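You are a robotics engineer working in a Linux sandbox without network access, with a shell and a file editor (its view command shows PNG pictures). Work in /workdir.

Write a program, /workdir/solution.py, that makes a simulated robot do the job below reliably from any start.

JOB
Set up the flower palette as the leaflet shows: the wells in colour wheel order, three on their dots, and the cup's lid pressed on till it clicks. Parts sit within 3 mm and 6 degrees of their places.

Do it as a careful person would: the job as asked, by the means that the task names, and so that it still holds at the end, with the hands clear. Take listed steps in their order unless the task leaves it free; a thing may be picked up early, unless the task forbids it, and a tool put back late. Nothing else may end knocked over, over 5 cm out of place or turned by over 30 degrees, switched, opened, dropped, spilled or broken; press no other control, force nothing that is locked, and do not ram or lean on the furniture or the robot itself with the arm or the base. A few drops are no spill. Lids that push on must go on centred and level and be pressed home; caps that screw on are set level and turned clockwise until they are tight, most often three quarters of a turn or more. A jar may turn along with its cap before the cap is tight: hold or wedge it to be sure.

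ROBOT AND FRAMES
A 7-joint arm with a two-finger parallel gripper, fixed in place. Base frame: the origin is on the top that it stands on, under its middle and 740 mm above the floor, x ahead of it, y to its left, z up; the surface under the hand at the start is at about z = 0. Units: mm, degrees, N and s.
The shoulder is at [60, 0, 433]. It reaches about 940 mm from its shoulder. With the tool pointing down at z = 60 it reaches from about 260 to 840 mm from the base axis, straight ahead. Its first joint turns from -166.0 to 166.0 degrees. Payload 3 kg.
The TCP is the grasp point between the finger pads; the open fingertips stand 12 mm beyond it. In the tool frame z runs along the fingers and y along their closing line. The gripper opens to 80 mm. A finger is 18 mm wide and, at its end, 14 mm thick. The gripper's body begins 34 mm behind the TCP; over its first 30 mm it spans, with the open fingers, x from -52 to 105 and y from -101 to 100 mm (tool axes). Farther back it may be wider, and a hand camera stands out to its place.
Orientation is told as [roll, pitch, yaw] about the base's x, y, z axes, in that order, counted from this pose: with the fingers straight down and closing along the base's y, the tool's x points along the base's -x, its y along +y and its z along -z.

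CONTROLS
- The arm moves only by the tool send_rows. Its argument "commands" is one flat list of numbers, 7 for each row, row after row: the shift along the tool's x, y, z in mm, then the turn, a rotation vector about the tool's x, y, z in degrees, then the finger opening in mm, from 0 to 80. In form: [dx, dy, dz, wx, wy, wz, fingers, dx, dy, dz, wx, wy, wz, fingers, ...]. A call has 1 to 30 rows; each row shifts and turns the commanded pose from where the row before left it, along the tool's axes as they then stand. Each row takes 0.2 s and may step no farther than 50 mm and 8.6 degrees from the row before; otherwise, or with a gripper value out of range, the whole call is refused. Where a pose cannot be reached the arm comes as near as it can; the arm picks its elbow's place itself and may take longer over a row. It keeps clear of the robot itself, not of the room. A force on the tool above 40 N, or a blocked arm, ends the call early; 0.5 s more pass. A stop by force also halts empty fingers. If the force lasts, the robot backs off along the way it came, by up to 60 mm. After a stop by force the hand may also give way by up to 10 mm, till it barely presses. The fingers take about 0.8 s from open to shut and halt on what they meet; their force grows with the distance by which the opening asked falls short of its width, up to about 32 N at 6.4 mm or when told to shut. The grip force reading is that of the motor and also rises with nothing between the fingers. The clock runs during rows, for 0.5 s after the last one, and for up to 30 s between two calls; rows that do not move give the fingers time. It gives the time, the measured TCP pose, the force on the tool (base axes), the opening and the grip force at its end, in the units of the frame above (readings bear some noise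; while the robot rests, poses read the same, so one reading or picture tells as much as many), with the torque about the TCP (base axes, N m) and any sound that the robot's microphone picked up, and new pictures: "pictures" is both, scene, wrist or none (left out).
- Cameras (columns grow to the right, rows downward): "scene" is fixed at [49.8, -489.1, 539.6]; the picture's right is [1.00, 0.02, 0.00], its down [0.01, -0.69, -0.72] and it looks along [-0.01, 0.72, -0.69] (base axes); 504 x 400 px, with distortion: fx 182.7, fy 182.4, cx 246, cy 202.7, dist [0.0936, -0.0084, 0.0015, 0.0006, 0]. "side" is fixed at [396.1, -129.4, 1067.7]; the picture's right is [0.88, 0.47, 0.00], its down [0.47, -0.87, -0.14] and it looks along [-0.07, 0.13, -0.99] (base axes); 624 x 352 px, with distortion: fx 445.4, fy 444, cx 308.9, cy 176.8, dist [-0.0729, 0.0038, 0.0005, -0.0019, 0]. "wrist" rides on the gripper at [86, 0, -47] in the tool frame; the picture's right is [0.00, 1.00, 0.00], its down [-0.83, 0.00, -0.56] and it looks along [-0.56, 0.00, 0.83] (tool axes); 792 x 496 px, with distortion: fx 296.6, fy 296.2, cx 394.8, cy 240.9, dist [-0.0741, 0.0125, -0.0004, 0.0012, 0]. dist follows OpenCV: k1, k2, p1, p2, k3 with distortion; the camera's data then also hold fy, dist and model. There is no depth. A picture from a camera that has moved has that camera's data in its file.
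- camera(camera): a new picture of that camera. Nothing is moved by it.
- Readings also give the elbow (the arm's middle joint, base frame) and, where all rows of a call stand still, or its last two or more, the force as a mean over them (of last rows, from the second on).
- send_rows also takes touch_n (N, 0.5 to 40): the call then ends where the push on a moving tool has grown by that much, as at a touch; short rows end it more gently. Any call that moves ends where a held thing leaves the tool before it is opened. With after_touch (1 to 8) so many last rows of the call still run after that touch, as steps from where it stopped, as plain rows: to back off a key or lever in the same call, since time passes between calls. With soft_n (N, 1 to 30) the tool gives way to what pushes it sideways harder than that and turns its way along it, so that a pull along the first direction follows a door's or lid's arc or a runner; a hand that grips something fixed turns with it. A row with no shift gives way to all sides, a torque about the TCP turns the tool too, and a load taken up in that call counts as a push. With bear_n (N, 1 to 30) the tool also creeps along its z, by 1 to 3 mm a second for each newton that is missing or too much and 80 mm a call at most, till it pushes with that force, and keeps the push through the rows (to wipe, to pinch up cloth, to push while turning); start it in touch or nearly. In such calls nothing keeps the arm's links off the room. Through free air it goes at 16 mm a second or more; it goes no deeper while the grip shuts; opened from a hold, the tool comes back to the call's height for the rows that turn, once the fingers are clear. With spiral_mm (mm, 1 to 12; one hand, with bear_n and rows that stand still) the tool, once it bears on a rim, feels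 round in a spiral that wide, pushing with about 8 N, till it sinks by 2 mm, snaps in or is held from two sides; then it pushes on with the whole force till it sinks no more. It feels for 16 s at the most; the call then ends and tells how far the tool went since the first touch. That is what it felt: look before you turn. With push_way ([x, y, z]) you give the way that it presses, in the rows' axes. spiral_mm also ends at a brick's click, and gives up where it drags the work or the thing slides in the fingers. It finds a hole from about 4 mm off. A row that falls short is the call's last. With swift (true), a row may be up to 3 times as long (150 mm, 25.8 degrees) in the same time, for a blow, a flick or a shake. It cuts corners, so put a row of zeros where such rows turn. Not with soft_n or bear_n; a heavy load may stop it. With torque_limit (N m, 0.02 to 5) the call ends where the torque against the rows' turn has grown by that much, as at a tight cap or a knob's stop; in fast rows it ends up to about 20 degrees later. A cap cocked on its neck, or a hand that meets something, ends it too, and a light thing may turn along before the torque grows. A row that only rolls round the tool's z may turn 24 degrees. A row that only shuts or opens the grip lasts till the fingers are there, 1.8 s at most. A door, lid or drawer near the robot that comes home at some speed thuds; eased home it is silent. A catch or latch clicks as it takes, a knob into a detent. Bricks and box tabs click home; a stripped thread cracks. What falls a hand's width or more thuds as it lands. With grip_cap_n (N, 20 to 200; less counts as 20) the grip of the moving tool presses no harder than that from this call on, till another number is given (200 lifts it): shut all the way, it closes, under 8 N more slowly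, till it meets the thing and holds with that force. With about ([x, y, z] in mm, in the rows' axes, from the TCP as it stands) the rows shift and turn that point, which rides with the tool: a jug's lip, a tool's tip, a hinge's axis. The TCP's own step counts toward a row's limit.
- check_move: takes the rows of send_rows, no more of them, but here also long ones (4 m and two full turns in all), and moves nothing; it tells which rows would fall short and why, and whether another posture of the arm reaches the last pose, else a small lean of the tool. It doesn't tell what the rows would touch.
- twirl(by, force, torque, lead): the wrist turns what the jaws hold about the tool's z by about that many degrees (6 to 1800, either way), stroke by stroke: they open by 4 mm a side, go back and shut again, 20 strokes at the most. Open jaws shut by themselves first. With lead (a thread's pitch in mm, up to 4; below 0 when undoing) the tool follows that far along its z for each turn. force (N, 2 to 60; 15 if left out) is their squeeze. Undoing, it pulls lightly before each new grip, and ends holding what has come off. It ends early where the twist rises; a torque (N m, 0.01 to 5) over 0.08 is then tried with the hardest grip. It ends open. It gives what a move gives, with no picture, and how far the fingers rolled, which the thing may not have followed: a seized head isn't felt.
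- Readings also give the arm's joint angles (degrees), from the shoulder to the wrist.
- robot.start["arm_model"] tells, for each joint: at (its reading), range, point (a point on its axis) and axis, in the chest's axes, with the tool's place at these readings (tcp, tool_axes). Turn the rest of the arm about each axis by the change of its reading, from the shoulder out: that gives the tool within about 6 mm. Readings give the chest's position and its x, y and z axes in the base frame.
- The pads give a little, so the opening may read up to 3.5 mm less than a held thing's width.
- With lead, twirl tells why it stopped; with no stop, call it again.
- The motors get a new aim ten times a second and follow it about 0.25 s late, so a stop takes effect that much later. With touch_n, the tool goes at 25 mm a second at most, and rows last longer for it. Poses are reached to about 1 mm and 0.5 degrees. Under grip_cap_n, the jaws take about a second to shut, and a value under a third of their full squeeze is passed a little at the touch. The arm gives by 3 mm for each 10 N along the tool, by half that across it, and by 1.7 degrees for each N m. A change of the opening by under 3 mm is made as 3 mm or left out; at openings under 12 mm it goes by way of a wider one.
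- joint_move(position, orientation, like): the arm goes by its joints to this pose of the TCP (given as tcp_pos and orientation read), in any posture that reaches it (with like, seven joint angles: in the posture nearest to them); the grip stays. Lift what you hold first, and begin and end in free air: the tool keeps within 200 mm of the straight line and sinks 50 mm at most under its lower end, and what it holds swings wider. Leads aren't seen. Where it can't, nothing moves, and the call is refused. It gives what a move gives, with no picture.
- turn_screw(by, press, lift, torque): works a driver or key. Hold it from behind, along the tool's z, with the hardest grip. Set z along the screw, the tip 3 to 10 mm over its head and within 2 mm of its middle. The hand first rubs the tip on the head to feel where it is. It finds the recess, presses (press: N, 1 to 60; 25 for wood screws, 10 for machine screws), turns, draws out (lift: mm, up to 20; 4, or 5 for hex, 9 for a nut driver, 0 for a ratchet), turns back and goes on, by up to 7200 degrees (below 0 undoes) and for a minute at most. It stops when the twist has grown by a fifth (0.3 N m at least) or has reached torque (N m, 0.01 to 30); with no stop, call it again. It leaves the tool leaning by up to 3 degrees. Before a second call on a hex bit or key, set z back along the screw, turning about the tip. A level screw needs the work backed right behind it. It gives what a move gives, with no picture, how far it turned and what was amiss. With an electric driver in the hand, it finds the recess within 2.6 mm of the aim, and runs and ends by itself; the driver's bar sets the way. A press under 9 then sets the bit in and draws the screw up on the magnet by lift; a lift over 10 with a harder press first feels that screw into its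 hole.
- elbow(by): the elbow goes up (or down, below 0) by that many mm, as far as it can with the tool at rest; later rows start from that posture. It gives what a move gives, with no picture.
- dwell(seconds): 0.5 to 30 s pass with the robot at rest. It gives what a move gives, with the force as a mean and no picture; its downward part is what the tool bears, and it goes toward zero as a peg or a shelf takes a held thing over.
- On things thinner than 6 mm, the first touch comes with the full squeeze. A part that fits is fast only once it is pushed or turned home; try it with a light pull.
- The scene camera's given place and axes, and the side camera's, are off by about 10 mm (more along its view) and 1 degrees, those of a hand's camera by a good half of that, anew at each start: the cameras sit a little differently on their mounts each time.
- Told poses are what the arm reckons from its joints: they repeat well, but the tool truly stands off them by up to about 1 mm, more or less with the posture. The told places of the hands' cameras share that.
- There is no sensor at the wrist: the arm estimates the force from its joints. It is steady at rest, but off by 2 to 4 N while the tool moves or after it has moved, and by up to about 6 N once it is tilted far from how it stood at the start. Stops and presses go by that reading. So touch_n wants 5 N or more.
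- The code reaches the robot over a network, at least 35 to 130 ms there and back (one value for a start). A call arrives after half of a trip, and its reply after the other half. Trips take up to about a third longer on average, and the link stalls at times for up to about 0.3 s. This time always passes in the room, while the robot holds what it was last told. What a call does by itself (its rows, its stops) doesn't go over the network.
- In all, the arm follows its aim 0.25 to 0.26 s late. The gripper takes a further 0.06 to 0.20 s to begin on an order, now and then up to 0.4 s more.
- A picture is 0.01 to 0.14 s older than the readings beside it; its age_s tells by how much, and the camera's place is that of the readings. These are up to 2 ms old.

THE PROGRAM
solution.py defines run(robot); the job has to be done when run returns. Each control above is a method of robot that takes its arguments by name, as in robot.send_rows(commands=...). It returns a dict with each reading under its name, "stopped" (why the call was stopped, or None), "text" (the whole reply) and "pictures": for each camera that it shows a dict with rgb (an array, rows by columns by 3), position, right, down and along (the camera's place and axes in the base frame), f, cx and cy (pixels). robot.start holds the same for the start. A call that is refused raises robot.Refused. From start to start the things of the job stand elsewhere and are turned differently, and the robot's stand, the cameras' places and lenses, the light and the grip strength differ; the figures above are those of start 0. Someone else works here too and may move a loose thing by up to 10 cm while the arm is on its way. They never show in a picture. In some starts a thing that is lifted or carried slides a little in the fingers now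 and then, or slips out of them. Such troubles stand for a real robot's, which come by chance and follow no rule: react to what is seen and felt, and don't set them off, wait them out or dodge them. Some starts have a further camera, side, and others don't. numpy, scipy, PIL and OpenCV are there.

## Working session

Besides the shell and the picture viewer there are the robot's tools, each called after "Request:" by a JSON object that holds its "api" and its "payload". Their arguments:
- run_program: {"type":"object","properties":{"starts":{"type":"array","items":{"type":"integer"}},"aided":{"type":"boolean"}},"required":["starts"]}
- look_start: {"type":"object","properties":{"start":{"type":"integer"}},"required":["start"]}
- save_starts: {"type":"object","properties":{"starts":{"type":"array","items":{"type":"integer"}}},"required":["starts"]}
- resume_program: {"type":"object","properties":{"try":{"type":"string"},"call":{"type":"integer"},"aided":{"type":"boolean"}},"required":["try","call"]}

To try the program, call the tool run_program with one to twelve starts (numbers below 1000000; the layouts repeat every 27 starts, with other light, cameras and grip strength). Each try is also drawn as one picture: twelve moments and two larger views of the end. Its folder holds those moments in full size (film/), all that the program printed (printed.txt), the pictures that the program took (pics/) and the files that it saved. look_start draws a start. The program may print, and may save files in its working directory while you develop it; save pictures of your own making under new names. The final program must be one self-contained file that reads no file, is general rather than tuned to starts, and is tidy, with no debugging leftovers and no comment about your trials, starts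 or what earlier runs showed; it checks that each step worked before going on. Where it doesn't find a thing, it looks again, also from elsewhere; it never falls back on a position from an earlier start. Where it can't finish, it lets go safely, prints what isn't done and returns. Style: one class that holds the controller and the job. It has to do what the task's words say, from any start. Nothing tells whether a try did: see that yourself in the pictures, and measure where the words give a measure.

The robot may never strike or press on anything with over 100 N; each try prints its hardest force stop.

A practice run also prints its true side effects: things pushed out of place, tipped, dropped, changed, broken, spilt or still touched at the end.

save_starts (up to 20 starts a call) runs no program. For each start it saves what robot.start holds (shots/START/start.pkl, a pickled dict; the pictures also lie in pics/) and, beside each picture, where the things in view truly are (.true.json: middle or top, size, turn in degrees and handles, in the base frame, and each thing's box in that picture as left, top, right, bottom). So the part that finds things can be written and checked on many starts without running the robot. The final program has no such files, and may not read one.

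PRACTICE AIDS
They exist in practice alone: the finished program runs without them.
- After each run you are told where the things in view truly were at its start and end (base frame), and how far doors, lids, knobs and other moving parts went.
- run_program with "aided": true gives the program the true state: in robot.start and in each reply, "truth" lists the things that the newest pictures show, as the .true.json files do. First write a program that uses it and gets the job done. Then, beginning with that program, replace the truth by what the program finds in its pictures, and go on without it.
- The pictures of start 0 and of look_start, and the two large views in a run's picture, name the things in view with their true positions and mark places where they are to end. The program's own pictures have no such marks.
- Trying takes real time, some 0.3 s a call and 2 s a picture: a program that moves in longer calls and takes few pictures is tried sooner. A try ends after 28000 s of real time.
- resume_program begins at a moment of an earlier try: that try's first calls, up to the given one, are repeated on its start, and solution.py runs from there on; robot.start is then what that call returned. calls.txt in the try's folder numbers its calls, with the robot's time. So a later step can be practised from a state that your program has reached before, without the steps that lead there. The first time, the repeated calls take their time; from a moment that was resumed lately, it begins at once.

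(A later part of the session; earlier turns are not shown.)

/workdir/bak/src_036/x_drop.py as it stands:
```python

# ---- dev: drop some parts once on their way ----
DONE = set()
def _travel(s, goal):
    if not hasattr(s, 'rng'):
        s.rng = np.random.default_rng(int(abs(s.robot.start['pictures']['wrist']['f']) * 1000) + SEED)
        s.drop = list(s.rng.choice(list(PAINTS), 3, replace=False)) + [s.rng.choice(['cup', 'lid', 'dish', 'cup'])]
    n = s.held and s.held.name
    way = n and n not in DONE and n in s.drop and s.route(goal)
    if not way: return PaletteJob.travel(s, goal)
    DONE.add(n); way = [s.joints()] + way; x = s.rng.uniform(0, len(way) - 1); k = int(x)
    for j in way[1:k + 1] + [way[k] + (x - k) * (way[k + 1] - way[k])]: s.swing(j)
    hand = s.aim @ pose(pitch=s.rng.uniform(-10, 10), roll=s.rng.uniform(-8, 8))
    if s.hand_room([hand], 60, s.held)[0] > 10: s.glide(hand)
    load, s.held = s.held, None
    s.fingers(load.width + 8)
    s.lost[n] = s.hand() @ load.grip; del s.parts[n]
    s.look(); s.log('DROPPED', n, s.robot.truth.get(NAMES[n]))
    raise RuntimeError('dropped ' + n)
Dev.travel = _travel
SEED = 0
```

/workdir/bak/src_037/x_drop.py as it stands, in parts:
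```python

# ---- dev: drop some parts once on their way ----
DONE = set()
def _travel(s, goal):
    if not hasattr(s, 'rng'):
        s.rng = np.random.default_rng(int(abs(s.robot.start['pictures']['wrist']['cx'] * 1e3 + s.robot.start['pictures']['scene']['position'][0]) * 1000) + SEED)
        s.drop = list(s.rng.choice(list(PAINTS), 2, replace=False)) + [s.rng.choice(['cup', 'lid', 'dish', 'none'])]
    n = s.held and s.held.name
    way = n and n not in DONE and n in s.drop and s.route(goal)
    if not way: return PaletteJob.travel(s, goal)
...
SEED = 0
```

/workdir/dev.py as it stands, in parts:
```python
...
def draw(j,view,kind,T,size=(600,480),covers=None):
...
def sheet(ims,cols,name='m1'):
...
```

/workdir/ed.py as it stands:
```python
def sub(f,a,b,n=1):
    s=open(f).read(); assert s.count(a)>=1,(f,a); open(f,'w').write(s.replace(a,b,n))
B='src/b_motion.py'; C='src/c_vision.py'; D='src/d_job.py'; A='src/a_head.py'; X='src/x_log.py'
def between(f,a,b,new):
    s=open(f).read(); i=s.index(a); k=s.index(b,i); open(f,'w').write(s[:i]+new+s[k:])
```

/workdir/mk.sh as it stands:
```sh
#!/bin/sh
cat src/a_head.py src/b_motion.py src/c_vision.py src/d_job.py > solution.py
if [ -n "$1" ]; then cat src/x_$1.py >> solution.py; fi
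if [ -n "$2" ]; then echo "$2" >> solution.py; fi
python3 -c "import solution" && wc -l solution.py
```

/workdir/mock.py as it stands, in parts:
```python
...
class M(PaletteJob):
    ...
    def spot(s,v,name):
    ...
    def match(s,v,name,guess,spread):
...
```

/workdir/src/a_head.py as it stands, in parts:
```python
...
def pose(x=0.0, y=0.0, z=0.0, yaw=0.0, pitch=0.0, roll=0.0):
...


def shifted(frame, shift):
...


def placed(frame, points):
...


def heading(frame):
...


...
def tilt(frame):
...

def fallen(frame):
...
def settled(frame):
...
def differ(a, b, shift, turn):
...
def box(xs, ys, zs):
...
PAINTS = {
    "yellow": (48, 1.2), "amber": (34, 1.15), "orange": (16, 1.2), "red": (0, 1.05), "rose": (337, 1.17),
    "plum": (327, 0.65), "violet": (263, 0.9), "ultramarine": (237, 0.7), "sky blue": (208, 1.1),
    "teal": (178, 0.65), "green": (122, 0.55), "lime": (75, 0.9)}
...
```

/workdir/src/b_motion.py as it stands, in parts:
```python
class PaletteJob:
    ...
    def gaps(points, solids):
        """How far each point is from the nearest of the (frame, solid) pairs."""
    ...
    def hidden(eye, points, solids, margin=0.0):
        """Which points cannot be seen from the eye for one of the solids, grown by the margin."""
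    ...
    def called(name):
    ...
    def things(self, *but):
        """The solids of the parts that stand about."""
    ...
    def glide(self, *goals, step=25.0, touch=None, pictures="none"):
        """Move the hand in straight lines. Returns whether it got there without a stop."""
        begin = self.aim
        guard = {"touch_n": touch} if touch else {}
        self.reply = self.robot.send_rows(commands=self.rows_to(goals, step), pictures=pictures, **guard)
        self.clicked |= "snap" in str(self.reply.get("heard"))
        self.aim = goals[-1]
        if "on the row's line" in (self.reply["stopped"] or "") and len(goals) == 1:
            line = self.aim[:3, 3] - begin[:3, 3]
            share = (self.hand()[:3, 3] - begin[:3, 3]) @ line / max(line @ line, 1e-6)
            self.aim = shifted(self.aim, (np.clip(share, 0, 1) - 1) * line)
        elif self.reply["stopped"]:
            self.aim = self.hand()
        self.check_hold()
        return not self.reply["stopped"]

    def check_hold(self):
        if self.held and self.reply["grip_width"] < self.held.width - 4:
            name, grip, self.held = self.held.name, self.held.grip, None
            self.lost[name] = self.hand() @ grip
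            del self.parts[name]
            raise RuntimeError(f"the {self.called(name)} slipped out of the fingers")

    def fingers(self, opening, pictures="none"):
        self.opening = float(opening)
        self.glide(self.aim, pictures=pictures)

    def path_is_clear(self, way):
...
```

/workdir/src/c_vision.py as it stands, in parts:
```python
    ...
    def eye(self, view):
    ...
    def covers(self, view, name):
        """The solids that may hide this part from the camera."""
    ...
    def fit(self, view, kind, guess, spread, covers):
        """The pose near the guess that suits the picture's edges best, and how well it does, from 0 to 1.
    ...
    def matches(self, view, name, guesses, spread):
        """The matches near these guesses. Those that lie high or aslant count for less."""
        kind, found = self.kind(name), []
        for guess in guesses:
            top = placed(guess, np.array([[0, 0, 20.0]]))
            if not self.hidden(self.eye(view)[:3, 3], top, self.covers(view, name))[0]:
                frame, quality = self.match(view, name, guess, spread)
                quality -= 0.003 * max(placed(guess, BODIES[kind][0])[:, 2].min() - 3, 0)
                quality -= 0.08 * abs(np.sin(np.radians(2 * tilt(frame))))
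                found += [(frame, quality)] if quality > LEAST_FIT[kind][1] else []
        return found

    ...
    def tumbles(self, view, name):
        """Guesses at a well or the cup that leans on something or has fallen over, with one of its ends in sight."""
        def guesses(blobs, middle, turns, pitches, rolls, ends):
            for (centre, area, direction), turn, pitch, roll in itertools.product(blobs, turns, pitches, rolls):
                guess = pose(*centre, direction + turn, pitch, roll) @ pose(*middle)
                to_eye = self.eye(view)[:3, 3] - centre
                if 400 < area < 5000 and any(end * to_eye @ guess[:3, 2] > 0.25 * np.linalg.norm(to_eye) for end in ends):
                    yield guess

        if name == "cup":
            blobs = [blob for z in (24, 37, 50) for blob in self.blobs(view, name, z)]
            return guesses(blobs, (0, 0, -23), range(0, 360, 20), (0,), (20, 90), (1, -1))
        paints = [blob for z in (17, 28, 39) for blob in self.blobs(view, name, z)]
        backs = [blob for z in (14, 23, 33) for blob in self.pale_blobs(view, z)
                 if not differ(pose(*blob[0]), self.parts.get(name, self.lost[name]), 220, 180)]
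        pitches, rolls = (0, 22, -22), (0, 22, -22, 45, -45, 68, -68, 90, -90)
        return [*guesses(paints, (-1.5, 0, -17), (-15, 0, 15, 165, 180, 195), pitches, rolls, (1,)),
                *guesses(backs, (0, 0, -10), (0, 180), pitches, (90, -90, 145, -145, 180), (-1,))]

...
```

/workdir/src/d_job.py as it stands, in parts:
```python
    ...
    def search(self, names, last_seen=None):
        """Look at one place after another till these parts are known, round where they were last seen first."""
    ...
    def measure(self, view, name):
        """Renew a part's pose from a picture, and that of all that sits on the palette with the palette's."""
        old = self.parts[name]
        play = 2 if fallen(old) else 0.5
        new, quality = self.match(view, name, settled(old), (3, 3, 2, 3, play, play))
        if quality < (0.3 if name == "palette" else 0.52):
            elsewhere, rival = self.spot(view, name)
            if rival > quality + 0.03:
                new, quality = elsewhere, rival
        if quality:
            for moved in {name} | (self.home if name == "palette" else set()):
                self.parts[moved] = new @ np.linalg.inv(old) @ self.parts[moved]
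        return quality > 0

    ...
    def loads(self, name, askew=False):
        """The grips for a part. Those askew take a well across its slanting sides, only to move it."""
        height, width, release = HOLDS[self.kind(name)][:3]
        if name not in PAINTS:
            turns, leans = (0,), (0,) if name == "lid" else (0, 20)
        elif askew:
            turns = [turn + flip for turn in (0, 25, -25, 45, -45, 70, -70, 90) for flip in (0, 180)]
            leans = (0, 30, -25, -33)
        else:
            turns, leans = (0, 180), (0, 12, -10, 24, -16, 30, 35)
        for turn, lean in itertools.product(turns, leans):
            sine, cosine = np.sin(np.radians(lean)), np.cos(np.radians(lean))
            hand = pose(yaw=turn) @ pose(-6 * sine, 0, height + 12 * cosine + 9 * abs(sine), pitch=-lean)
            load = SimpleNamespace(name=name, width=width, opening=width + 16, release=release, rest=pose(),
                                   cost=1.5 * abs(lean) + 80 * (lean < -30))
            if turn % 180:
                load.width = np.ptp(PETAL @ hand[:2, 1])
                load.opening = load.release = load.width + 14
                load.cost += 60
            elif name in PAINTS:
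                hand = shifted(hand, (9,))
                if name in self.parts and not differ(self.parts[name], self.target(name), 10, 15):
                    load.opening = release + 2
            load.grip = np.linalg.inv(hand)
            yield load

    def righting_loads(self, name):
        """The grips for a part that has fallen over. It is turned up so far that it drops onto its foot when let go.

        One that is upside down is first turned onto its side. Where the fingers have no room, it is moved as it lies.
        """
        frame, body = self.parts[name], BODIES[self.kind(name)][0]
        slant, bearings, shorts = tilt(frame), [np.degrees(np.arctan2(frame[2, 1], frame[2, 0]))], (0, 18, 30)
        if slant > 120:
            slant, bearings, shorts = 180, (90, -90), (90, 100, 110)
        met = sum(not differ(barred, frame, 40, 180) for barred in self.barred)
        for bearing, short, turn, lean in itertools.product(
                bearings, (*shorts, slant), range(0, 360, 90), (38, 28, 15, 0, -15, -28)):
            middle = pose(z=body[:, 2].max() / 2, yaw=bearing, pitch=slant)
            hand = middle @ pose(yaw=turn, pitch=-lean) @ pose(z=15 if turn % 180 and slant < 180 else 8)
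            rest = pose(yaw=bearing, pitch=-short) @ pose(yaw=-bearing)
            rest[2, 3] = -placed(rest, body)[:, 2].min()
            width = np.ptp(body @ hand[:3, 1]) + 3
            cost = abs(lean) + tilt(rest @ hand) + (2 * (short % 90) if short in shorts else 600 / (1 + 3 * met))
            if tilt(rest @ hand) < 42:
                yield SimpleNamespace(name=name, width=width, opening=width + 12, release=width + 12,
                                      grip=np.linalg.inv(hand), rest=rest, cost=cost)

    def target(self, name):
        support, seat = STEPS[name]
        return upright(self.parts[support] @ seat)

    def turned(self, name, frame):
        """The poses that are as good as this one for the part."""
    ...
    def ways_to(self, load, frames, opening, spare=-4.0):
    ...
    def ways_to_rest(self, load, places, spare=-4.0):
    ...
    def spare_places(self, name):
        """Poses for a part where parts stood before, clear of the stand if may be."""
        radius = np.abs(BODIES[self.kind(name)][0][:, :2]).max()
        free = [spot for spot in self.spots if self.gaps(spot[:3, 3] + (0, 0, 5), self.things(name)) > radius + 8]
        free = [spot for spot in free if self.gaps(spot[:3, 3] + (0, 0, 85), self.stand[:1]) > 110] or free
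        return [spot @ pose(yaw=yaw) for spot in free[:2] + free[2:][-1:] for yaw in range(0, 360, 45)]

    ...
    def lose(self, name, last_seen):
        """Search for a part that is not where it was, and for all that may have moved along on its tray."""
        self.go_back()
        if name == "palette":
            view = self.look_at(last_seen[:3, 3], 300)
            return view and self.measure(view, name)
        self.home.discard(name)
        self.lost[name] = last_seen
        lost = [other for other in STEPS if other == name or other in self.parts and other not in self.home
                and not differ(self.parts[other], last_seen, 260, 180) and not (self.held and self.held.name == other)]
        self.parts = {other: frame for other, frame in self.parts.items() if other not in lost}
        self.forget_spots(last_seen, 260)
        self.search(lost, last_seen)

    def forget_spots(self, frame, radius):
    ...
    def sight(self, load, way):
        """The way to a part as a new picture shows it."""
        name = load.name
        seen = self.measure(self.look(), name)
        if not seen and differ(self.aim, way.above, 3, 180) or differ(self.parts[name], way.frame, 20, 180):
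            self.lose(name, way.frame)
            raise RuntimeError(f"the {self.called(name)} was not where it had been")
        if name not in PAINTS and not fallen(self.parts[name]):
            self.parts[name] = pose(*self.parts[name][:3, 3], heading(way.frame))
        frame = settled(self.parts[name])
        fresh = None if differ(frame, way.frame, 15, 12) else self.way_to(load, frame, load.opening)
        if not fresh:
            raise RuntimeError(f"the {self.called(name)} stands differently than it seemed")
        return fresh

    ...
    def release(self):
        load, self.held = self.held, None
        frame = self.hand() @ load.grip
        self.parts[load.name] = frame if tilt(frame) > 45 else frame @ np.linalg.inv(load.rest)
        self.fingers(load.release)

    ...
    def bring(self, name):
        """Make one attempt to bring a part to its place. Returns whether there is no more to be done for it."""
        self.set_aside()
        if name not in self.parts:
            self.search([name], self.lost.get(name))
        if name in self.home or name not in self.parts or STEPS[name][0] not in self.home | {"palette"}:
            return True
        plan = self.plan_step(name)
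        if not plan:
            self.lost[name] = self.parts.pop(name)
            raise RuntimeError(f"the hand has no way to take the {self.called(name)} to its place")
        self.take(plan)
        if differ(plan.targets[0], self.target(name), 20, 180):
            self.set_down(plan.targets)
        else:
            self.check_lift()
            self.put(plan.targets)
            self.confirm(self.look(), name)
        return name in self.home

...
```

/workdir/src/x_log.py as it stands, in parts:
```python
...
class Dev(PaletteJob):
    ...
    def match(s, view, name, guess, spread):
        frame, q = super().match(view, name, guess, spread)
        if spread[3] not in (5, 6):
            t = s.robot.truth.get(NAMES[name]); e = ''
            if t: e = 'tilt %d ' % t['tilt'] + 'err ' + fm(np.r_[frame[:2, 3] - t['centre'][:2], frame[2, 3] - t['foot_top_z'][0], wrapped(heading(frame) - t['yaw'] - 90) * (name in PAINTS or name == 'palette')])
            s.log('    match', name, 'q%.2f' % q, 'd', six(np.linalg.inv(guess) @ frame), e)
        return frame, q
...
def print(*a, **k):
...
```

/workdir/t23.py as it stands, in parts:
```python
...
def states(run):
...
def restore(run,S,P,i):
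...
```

```bash
cd /workdir && cat > t54.py <<'E'
# close views of fallen wells: how well does match track from the belief with different spreads?
exec(open("t23.py").read().split("if __name__")[0])
def mid(f): return placed(f,np.array([0,0,10.]))
ims=[]
for run in ['038_start45','038_start49','038_start50','037_start13','038_start52','036_start9','036_start5']:
    try: S,P=states(run)
    except Exception as e: print(e); continue
    for i,s in enumerate(S[:len(P)]):
        if s['caller'] not in ('sight','set_down'): continue
        for n,f in s['parts'].items():
            t=s['truth'].get(n+' well')
            if not t or t['tilt']<60 or np.linalg.norm(np.array(t['centre'][:2])-s['reply']['tcp_pos'][:2])>70 or np.linalg.norm(mid(f)-t['centre'])>30: continue
            j,v=restore(run,S,P,i); out=[]
            for sp in ((3,3,2,3,2,2),(5,5,5,5,5,5)):
                g,q=j.fit(v,'well',f,np.array(sp,float),j.covers(v,n)); out.append('q%.2f e%2d t%3d'%(q,np.linalg.norm(mid(g)-t['centre']),tilt(g)))
            print(run[2:],i,s['caller'][:5],n[:4],t['tilt'],'belief e%2d t%3d'%(np.linalg.norm(mid(f)-t['centre']),tilt(f)),'|',' | '.join(out))
            if run=='038_start45': ims.append(draw(j,v,'well',f,(250,200)))
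sheet(ims[:24],6)
E
python3 t54.py | head -70
```

```text
8_start45 53 sight red 167 belief e 1 t176 | q0.59 e 1 t171 | q0.65 e 1 t170
8_start45 54 sight red 167 belief e 1 t171 | q0.56 e 2 t167 | q0.59 e 1 t170
8_start45 55 set_d red 180 belief e 2 t179 | q0.54 e 1 t179 | q0.56 e 3 t177
8_start45 107 sight red 180 belief e 1 t179 | q0.73 e 1 t179 | q0.73 e 1 t179
8_start45 108 sight red 180 belief e 1 t179 | q0.79 e 0 t179 | q0.79 e 0 t179
8_start45 109 set_d red 90 belief e 8 t109 | q0.32 e11 t110 | q0.48 e 6 t119
8_start45 110 sight red 90 belief e 8 t109 | q0.22 e 4 t110 | q0.27 e 3 t106
8_start45 130 sight red 90 belief e 6 t 93 | q0.30 e 7 t 91 | q0.53 e 6 t 91
8_start45 224 sight red 90 belief e14 t 98 | q0.26 e 7 t 96 | q0.37 e 9 t 92
8_start45 248 sight red 90 belief e15 t 94 | q0.22 e13 t 91 | q0.31 e19 t 91
8_start45 287 sight red 90 belief e14 t 95 | q0.27 e13 t 92 | q0.49 e 7 t 93
8_start45 290 sight red 90 belief e 9 t 90 | q0.60 e 6 t 89 | q0.56 e 5 t 90
8_start45 291 sight red 90 belief e 6 t 89 | q0.62 e 1 t 90 | q0.63 e 1 t 91
8_start45 292 set_d red 90 belief e 0 t 90 | q0.57 e 2 t 88 | q0.59 e 2 t 87
8_start45 293 sight red 90 belief e 2 t 88 | q0.69 e 1 t 88 | q0.58 e 2 t 87
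8_start45 294 sight red 90 belief e 1 t 88 | q0.75 e 1 t 89 | q0.75 e 1 t 89
8_start45 295 set_d red 90 belief e 3 t 88 | q0.60 e 2 t 88 | q0.59 e 2 t 88
8_start45 296 sight red 90 belief e 2 t 88 | q0.67 e 3 t 88 | q0.66 e 3 t 88
8_start45 297 sight red 90 belief e 3 t 88 | q0.69 e 2 t 88 | q0.69 e 2 t 88
8_start45 298 set_d red 90 belief e 3 t 88 | q0.64 e 1 t 89 | q0.64 e 1 t 89
8_start45 299 sight red 90 belief e 1 t 89 | q0.71 e 2 t 90 | q0.71 e 2 t 90
8_start45 300 sight red 90 belief e 2 t 90 | q0.76 e 2 t 89 | q0.76 e 2 t 89
8_start45 301 set_d red 90 belief e 2 t 89 | q0.69 e 2 t 89 | q0.69 e 2 t 89
8_start49 42 sight rose 180 belief e 1 t177 | q0.68 e 2 t179 | q0.58 e 2 t174
8_start49 43 sight rose 180 belief e 2 t179 | q0.68 e 1 t179 | q0.68 e 1 t179
8_start49 44 set_d rose 180 belief e 0 t179 | q0.57 e 1 t176 | q0.54 e 2 t176
8_start49 45 sight rose 180 belief e 1 t176 | q0.60 e 1 t176 | q0.61 e 1 t176
8_start49 46 sight rose 180 belief e 1 t176 | q0.55 e 0 t176 | q0.53 e 1 t176
8_start49 47 set_d rose 180 belief e 0 t180 | q0.55 e 1 t176 | q0.55 e 1 t176
8_start49 48 sight rose 180 belief e 1 t176 | q0.78 e 1 t177 | q0.79 e 1 t177
8_start49 49 sight rose 180 belief e 1 t177 | q0.72 e 0 t178 | q0.72 e 0 t178
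8_start49 50 set_d rose 90 belief e 7 t110 | q0.53 e 4 t112 | q0.53 e 9 t116
8_start49 51 sight rose 90 belief e 4 t112 | q0.37 e 5 t110 | q0.36 e 3 t109
8_start49 52 sight rose 90 belief e 5 t110 | q0.29 e 5 t108 | q0.33 e 4 t102
8_start49 53 set_d rose 90 belief e 4 t112 | q0.37 e 4 t109 | q0.38 e 4 t114
8_start49 78 sight sky  180 belief e 2 t178 | q0.84 e 1 t179 | q0.84 e 1 t179
8_start49 79 sight sky  180 belief e 1 t179 | q0.77 e 1 t178 | q0.78 e 1 t178
8_start49 81 set_d sky  90 belief e 8 t110 | q0.27 e 8 t110 | q0.29 e10 t113
8_start49 83 sight rose 90 belief e 7 t 89 | q0.58 e 0 t 90 | q0.51 e 0 t 92
8_start49 84 sight rose 90 belief e 0 t 90 | q0.67 e 0 t 90 | q0.67 e 0 t 89
8_start49 92 sight sky  90 belief e 8 t110 | q0.28 e 5 t111 | q0.33 e 9 t109
8_start49 97 sight sky  90 belief e 1 t 88 | q0.55 e 0 t 89 | q0.56 e 0 t 89
8_start49 98 sight sky  90 belief e 0 t 89 | q0.62 e 0 t 90 | q0.62 e 0 t 90
8_start50 28 sight yell 90 belief e 4 t 91 | q0.81 e 1 t 89 | q0.81 e 1 t 89
8_start50 29 sight yell 90 belief e 1 t 89 | q0.78 e 1 t 88 | q0.78 e 1 t 88
8_start50 32 sight yell 90 belief e 4 t 89 | q0.53 e 0 t 90 | q0.44 e 5 t 85
8_start50 33 sight yell 90 belief e 0 t 90 | q0.59 e 0 t 91 | q0.56 e 0 t 89
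8_start50 54 sight oran 85 belief e12 t 86 | q0.53 e 5 t 84 | q0.60 e 2 t 83
8_start50 55 sight oran 85 belief e 5 t 84 | q0.73 e 7 t 84 | q0.82 e 1 t 83
8_start50 56 set_d oran 90 belief e18 t 86 | q0.58 e12 t 88 | q0.27 e12 t 94
8_start50 57 sight oran 90 belief e12 t 88 | q0.29 e13 t 88 | q0.39 e 7 t 87
8_start50 58 sight oran 90 belief e 0 t 88 | q0.71 e 0 t 88 | q0.71 e 0 t 88
8_start50 59 sight oran 90 belief e 0 t 88 | q0.67 e 0 t 88 | q0.67 e 0 t 88
7_start13 7 sight red 180 belief e 7 t177 | q0.70 e 1 t179 | q0.71 e 1 t179
7_start13 8 sight red 180 belief e 1 t179 | q0.67 e 0 t179 | q0.67 e 0 t179
7_start13 9 set_d red 180 belief e 0 t179 | q0.68 e 1 t178 | q0.68 e 1 t176
7_start13 10 sight red 180 belief e 1 t178 | q0.80 e 0 t178 | q0.80 e 0 t178
7_start13 11 sight red 180 belief e 0 t178 | q0.72 e 1 t179 | q0.72 e 1 t179
7_start13 12 set_d red 90 belief e 8 t110 | q0.34 e 9 t111 | q0.30 e 0 t108
7_start13 13 sight red 90 belief e 9 t111 | q0.26 e10 t109 | q0.31 e 6 t122
7_start13 19 sight red 90 belief e 2 t 88 | q0.71 e 0 t 89 | q0.71 e 0 t 89
7_start13 20 sight red 90 belief e 0 t 89 | q0.68 e 0 t 89 | q0.68 e 0 t 89
8_start52 94 sight lime 90 belief e 1 t 88 | q0.59 e 1 t 88 | q0.49 e 5 t 79
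8_start52 95 sight lime 90 belief e 1 t 88 | q0.58 e 1 t 88 | q0.58 e 1 t 88
8_start52 96 set_d lime 90 belief e 1 t 88 | q0.56 e 1 t 88 | q0.55 e 3 t 81
8_start52 97 sight lime 90 belief e 1 t 88 | q0.71 e 1 t 88 | q0.71 e 1 t 88
8_start52 98 sight lime 90 belief e 1 t 88 | q0.69 e 1 t 88 | q0.69 e 1 t 88
6_start9 48 sight red 90 belief e 1 t 92 | q0.83 e 1 t 89 | q0.84 e 1 t 88
6_start9 49 sight red 90 belief e 1 t 89 | q0.84 e 1 t 89 | q0.84 e 1 t 89
6_start9 50 set_d red 90 belief e11 t  0 | q0.20 e10 t  3 | q0.24 e12 t  5
```

View /workdir/pics/m1.png

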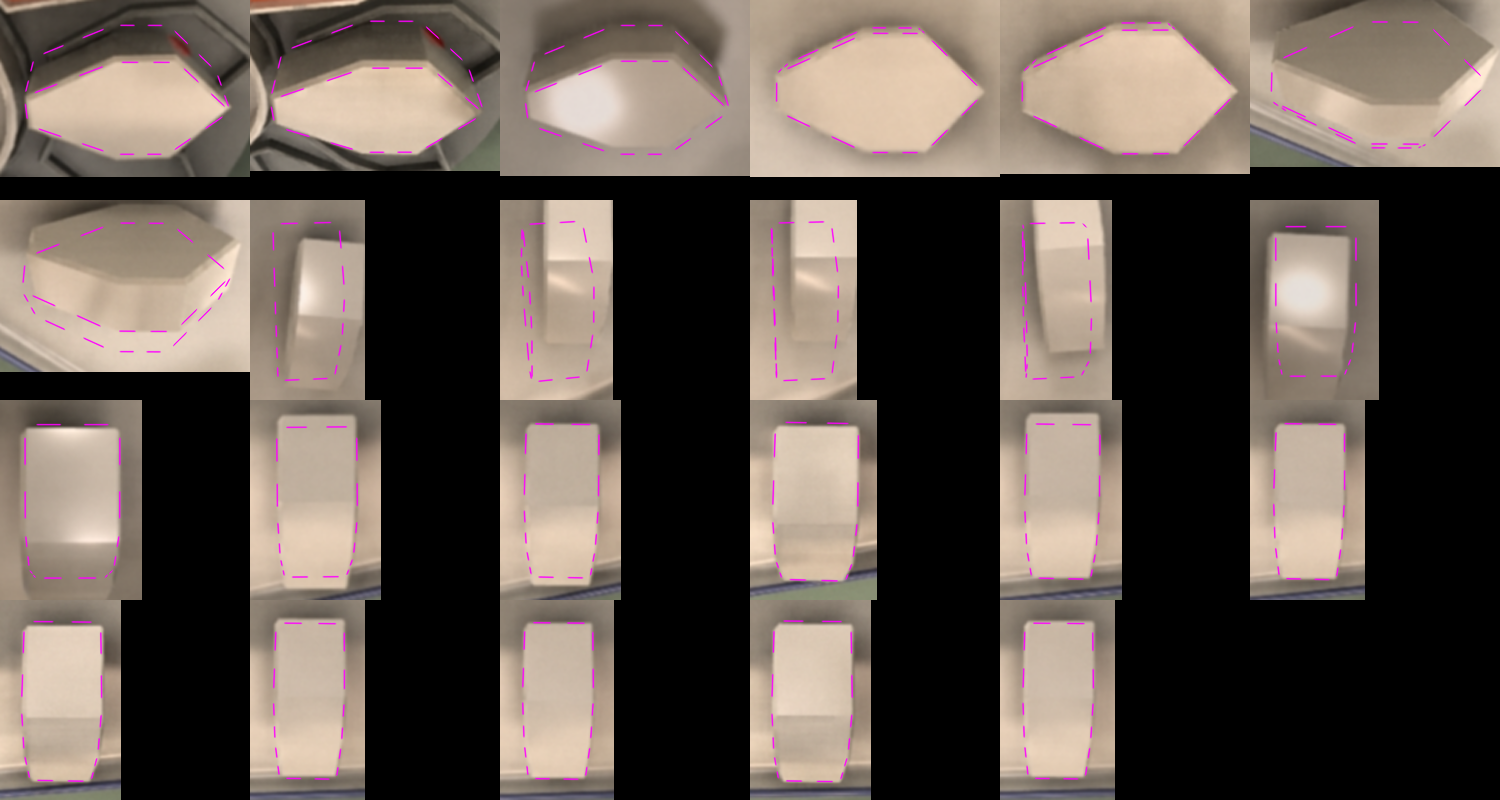

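```bash
cd /workdir && cat > t55.py <<'E'
exec(open("t23.py").read().split("if __name__")[0])
def six(T): return np.round(np.r_[T[:3,3],Rotation.from_matrix(T[:3,:3]).as_euler('ZYX',degrees=True)]).astype(int)
run='038_start45'; S,P=states(run); first={}
for x in S:
    if x['held']: first.setdefault(x['held']['name'],x['parts'][x['held']['name']])
for i in (293,296,299):
    j,v=restore(run,S,P,i); j.lost={'red':pose()}; j.spots=[f for f in first.values() if f[2,3]<8]; f=j.parts['red']; print(i,six(f),S[i]['truth']['red well']['centre'],[six(s)[:2].tolist() for s in j.spare_places('red')[::8]])
    pl=j.spare_places('red')
    for l in j.righting_loads('red'):
        if l.cost<300: print('  rest',round(tilt(l.rest)),'hand',six(f@np.linalg.inv(l.grip)),'take',len(j.ways_to(l,[f],l.opening,-1.5)),'put',len(j.ways_to_rest(l,pl,-1.5)))
E
python3 t55.py; grep -A1 "^PLAN red" runs/038_start45/log.txt | grep PLAN | tail -6
```

```text
293 [386 406  17 164  -3  88] [389.0, 415.0, 20.0] [[298, -137], [301, 405], [358, -248]]
  rest 18 hand [ 390  420   24 -106  -38    0] take 0 put 21
  rest 30 hand [ 390  420   24 -106  -38    0] take 0 put 24
  rest 30 hand [ 390  419   25 -106  -28    0] take 0 put 23
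  rest 30 hand [390 419  25  74  28   0] take 0 put 23
296 [385 405  18 171   2  89] [385.0, 415.0, 20.0] [[298, -137], [301, 405], [358, -248]]
  rest 18 hand [387 420  25 -99 -38   0] take 0 put 22
  rest 30 hand [387 420  25 -99 -38   0] take 0 put 23
  rest 30 hand [387 418  26 -99 -28   0] take 0 put 22
  rest 30 hand [387 418  26  81  28   0] take 0 put 23
299 [385 405  19 177   3  89] [384.0, 415.0, 20.0] [[298, -137], [301, 405], [358, -248]]
  rest 18 hand [386 419  25 -93 -38   0] take 0 put 22
  rest 30 hand [386 419  25 -93 -38   0] take 0 put 23
  rest 30 hand [386 418  26 -93 -28   0] take 0 put 22
  rest 30 hand [386 418  26  87  28   0] take 0 put 23
PLAN red [-3.8 0.0 2.9 180.0 -28.0 180.0] cost 819 via 0.9s
PLAN red [4.5 -14.2 8.7 -162.6 1.3 -94.9] cost 859 via 0.4s
PLAN red [2.9 14.7 9.9 -11.3 -0.0 -90.2] cost 912 via 0.5s
PLAN red [0.9 15.0 10.4 -3.5 -0.0 -88.3] cost 658 via 0.3s
PLAN red [-0.6 15.0 10.4 2.4 0.0 -88.5] cost 657 via 0.3s
PLAN red [-0.7 15.0 10.2 2.9 0.0 -89.1] cost 655 via 0.3s
```

```bash
cd /workdir && python3 - <<'E'
from ed import *
between(B,'    def check_hold(self):','    def fingers(self','''    def check_hold(self):
        """Notice where the fingers have closed further: on a part that has turned between them, or on nothing."""
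        load = self.held
        if load and self.reply["grip_width"] < load.width - 4:
            load.width = self.robot.dwell(seconds=1)["grip_width"]
            if load.width < 8:
                self.held, self.lost[load.name] = None, self.hand() @ load.grip
                del self.parts[load.name]
                raise RuntimeError(f"the {self.called(load.name)} slipped out of the fingers")

''')
sub(B,'''        if self.reply["stopped"]:
            raise RuntimeError("the arm was stopped on its way")''','''        if self.reply["stopped"]:
            self.failed.append(joints)
            raise RuntimeError("the arm was stopped on its way")''')
sub(D,'''            self.lost[name] = self.parts.pop(name)
''','''            self.lost[name] = self.parts.pop(name)
            self.search([name], self.lost[name])
''')
sub(D,'''        self.home.discard(name)
        self.lost[name] = last_seen
''','''        if name not in self.lost:
            self.forget_spots(last_seen, 260)
        self.home.discard(name)
        self.lost[name] = last_seen
''')
sub(D,'''        self.forget_spots(last_seen, 260)
        self.search(lost, last_seen)''','''        self.search(lost, last_seen)''')
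sub(D,'''        if name not in PAINTS and not fallen(self.parts[name]):
            self.parts[name] = pose(*self.parts[name][:3, 3], heading(way.frame))
        frame = settled(self.parts[name])
''','''        frame = self.parts[name]
        if not fallen(way.frame) and tilt(frame) < 28:
            frame = self.parts[name] = pose(*frame[:3, 3], heading(frame if name in PAINTS else way.frame))
''')
sub(C,'(0,), (20, 90), (1, -1))','(0,), (20, 55, 90), (1, -1))')
sub(C,'''            if not self.hidden(self.eye(view)[:3, 3], top, self.covers(view, name))[0]:
''','''            nearby = not differ(guess, self.parts["palette"], 680, 180)
            if nearby and not self.hidden(self.eye(view)[:3, 3], top, self.covers(view, name))[0]:
''')
sub(D,'''release=release, rest=pose(),
                                   cost=''','''release=release,
                                   rest=pose(), fall=pose(), cost=''')
between(D,'''        met = sum(not differ(barred''','''    def target(self, name):''','''        met = sum(not differ(barred, frame, 40, 180) for barred in self.barred)

        def resting(bearing, angle):
            tipped = pose(yaw=bearing, pitch=-angle) @ pose(yaw=-bearing)
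            return shifted(tipped, (0, 0, -placed(tipped, body)[:, 2].min()))

        for bearing, short, turn, lean in itertools.product(
                bearings, (*shorts, slant), range(0, 360, 90), (38, 28, 15, 0, -15, -28)):
            middle = pose(z=body[:, 2].max() / 2, yaw=bearing, pitch=slant)
            hand = middle @ pose(yaw=turn, pitch=-lean) @ pose(z=15 if turn % 180 and slant < 180 else 8)
            rest, width = resting(bearing, short), np.ptp(body @ hand[:3, 1]) + 3
            cost = abs(lean) + tilt(rest @ hand) + (2 * (short % 90) if short in shorts else 600 / (1 + 3 * met))
            if tilt(rest @ hand) < 42:
                yield SimpleNamespace(
                    name=name, width=width, opening=width + 12, release=width + 12, grip=np.linalg.inv(hand),
                    rest=rest, fall=np.linalg.inv(rest) @ resting(bearing, 90 * round(short / 90)), cost=cost)

''')
sub(D,'''        frame = self.hand() @ load.grip
        self.parts[load.name] = frame if tilt(frame) > 45 else frame @ np.linalg.inv(load.rest)
''','''        self.parts[load.name] = self.hand() @ load.grip @ load.fall
''')
sub(D,'''        play = 2 if fallen(old) else 0.5
        new, quality = self.match(view, name, settled(old), (3, 3, 2, 3, play, play))
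''','''        play, shifts = (2, box(*[(0, 8, -8)] * 3)) if fallen(old) else (0.5, np.zeros((1, 3)))
        new, quality = max((self.match(view, name, shifted(settled(old), shift), (3, 3, 2, 3, play, play))
                            for shift in shifts), key=lambda fit: fit[1])
''')
sub(D,'''        free = [spot for spot in self.spots if self.gaps(spot[:3, 3] + (0, 0, 5), self.things(name)) > radius + 8]
''','''        things = self.things() if fallen(self.parts[name]) else self.things(name)
        free = [spot for spot in self.spots if self.gaps(spot[:3, 3] + (0, 0, 5), things) > radius + 8]
''')
sub(X,"if spread[3] not in (5, 6):","if spread[3] not in (5, 6) and (q > .5 or spread[4] != 2):")
E
grep -n "dwell\|def __getattr__\|def send_rows\|def joint_move" mock.py; sed -n '/def spare_places/,/def plan_step/p' src/d_job.py; sed -n '/    def loads/,/def righting/p' src/d_job.py
```

```text
27:    def send_rows(s,commands,pictures=None,touch_n=None,**k):
48:    def joint_move(s,position,orientation,like):
    def spare_places(self, name):
        """Poses for a part where parts stood before, clear of the stand if may be."""
        radius = np.abs(BODIES[self.kind(name)][0][:, :2]).max()
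        things = self.things() if fallen(self.parts[name]) else self.things(name)
        free = [spot for spot in self.spots if self.gaps(spot[:3, 3] + (0, 0, 5), things) > radius + 8]
        free = [spot for spot in free if self.gaps(spot[:3, 3] + (0, 0, 85), self.stand[:1]) > 110] or free
        return [spot @ pose(yaw=yaw) for spot in free[:2] + free[2:][-1:] for yaw in range(0, 360, 45)]

    def plan_step(self, name):
    def loads(self, name, askew=False):
        """The grips for a part. Those askew take a well across its slanting sides, only to move it."""
        height, width, release = HOLDS[self.kind(name)][:3]
        if name not in PAINTS:
            turns, leans = (0,), (0,) if name == "lid" else (0, 20)
        elif askew:
            turns = [turn + flip for turn in (0, 25, -25, 45, -45, 70, -70, 90) for flip in (0, 180)]
            leans = (0, 30, -25, -33)
        else:
            turns, leans = (0, 180), (0, 12, -10, 24, -16, 30, 35)
        for turn, lean in itertools.product(turns, leans):
            sine, cosine = np.sin(np.radians(lean)), np.cos(np.radians(lean))
            hand = pose(yaw=turn) @ pose(-6 * sine, 0, height + 12 * cosine + 9 * abs(sine), pitch=-lean)
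            load = SimpleNamespace(name=name, width=width, opening=width + 16, release=release,
                                   rest=pose(), fall=pose(), cost=1.5 * abs(lean) + 80 * (lean < -30))
            if turn % 180:
                load.width = np.ptp(PETAL @ hand[:2, 1])
                load.opening = load.release = load.width + 14
                load.cost += 60
            elif name in PAINTS:
                hand = shifted(hand, (9,))
                if name in self.parts and not differ(self.parts[name], self.target(name), 10, 15):
                    load.opening = release + 2
            load.grip = np.linalg.inv(hand)
            yield load

    def righting_loads(self, name):
```

```bash
cd /workdir && ./mk.sh && python3 mock.py 9 21 && ./mk.sh log && cat src/x_drop.py >> solution.py && python3 -m py_compile solution.py
```

```text
1407 solution.py
== 9
The palette is set up.
  t 469 calls 300 pics 122 cpu 11 ['cal6']
== 21
The palette is set up.
  t 588 calls 375 pics 131 cpu 16 ['cal6', 'amber:via(-0,-25)', 'unreach', 'violet:via(-0,-25)', 'unreach', 'teal:via(-0,-25)']
1482 solution.py
```

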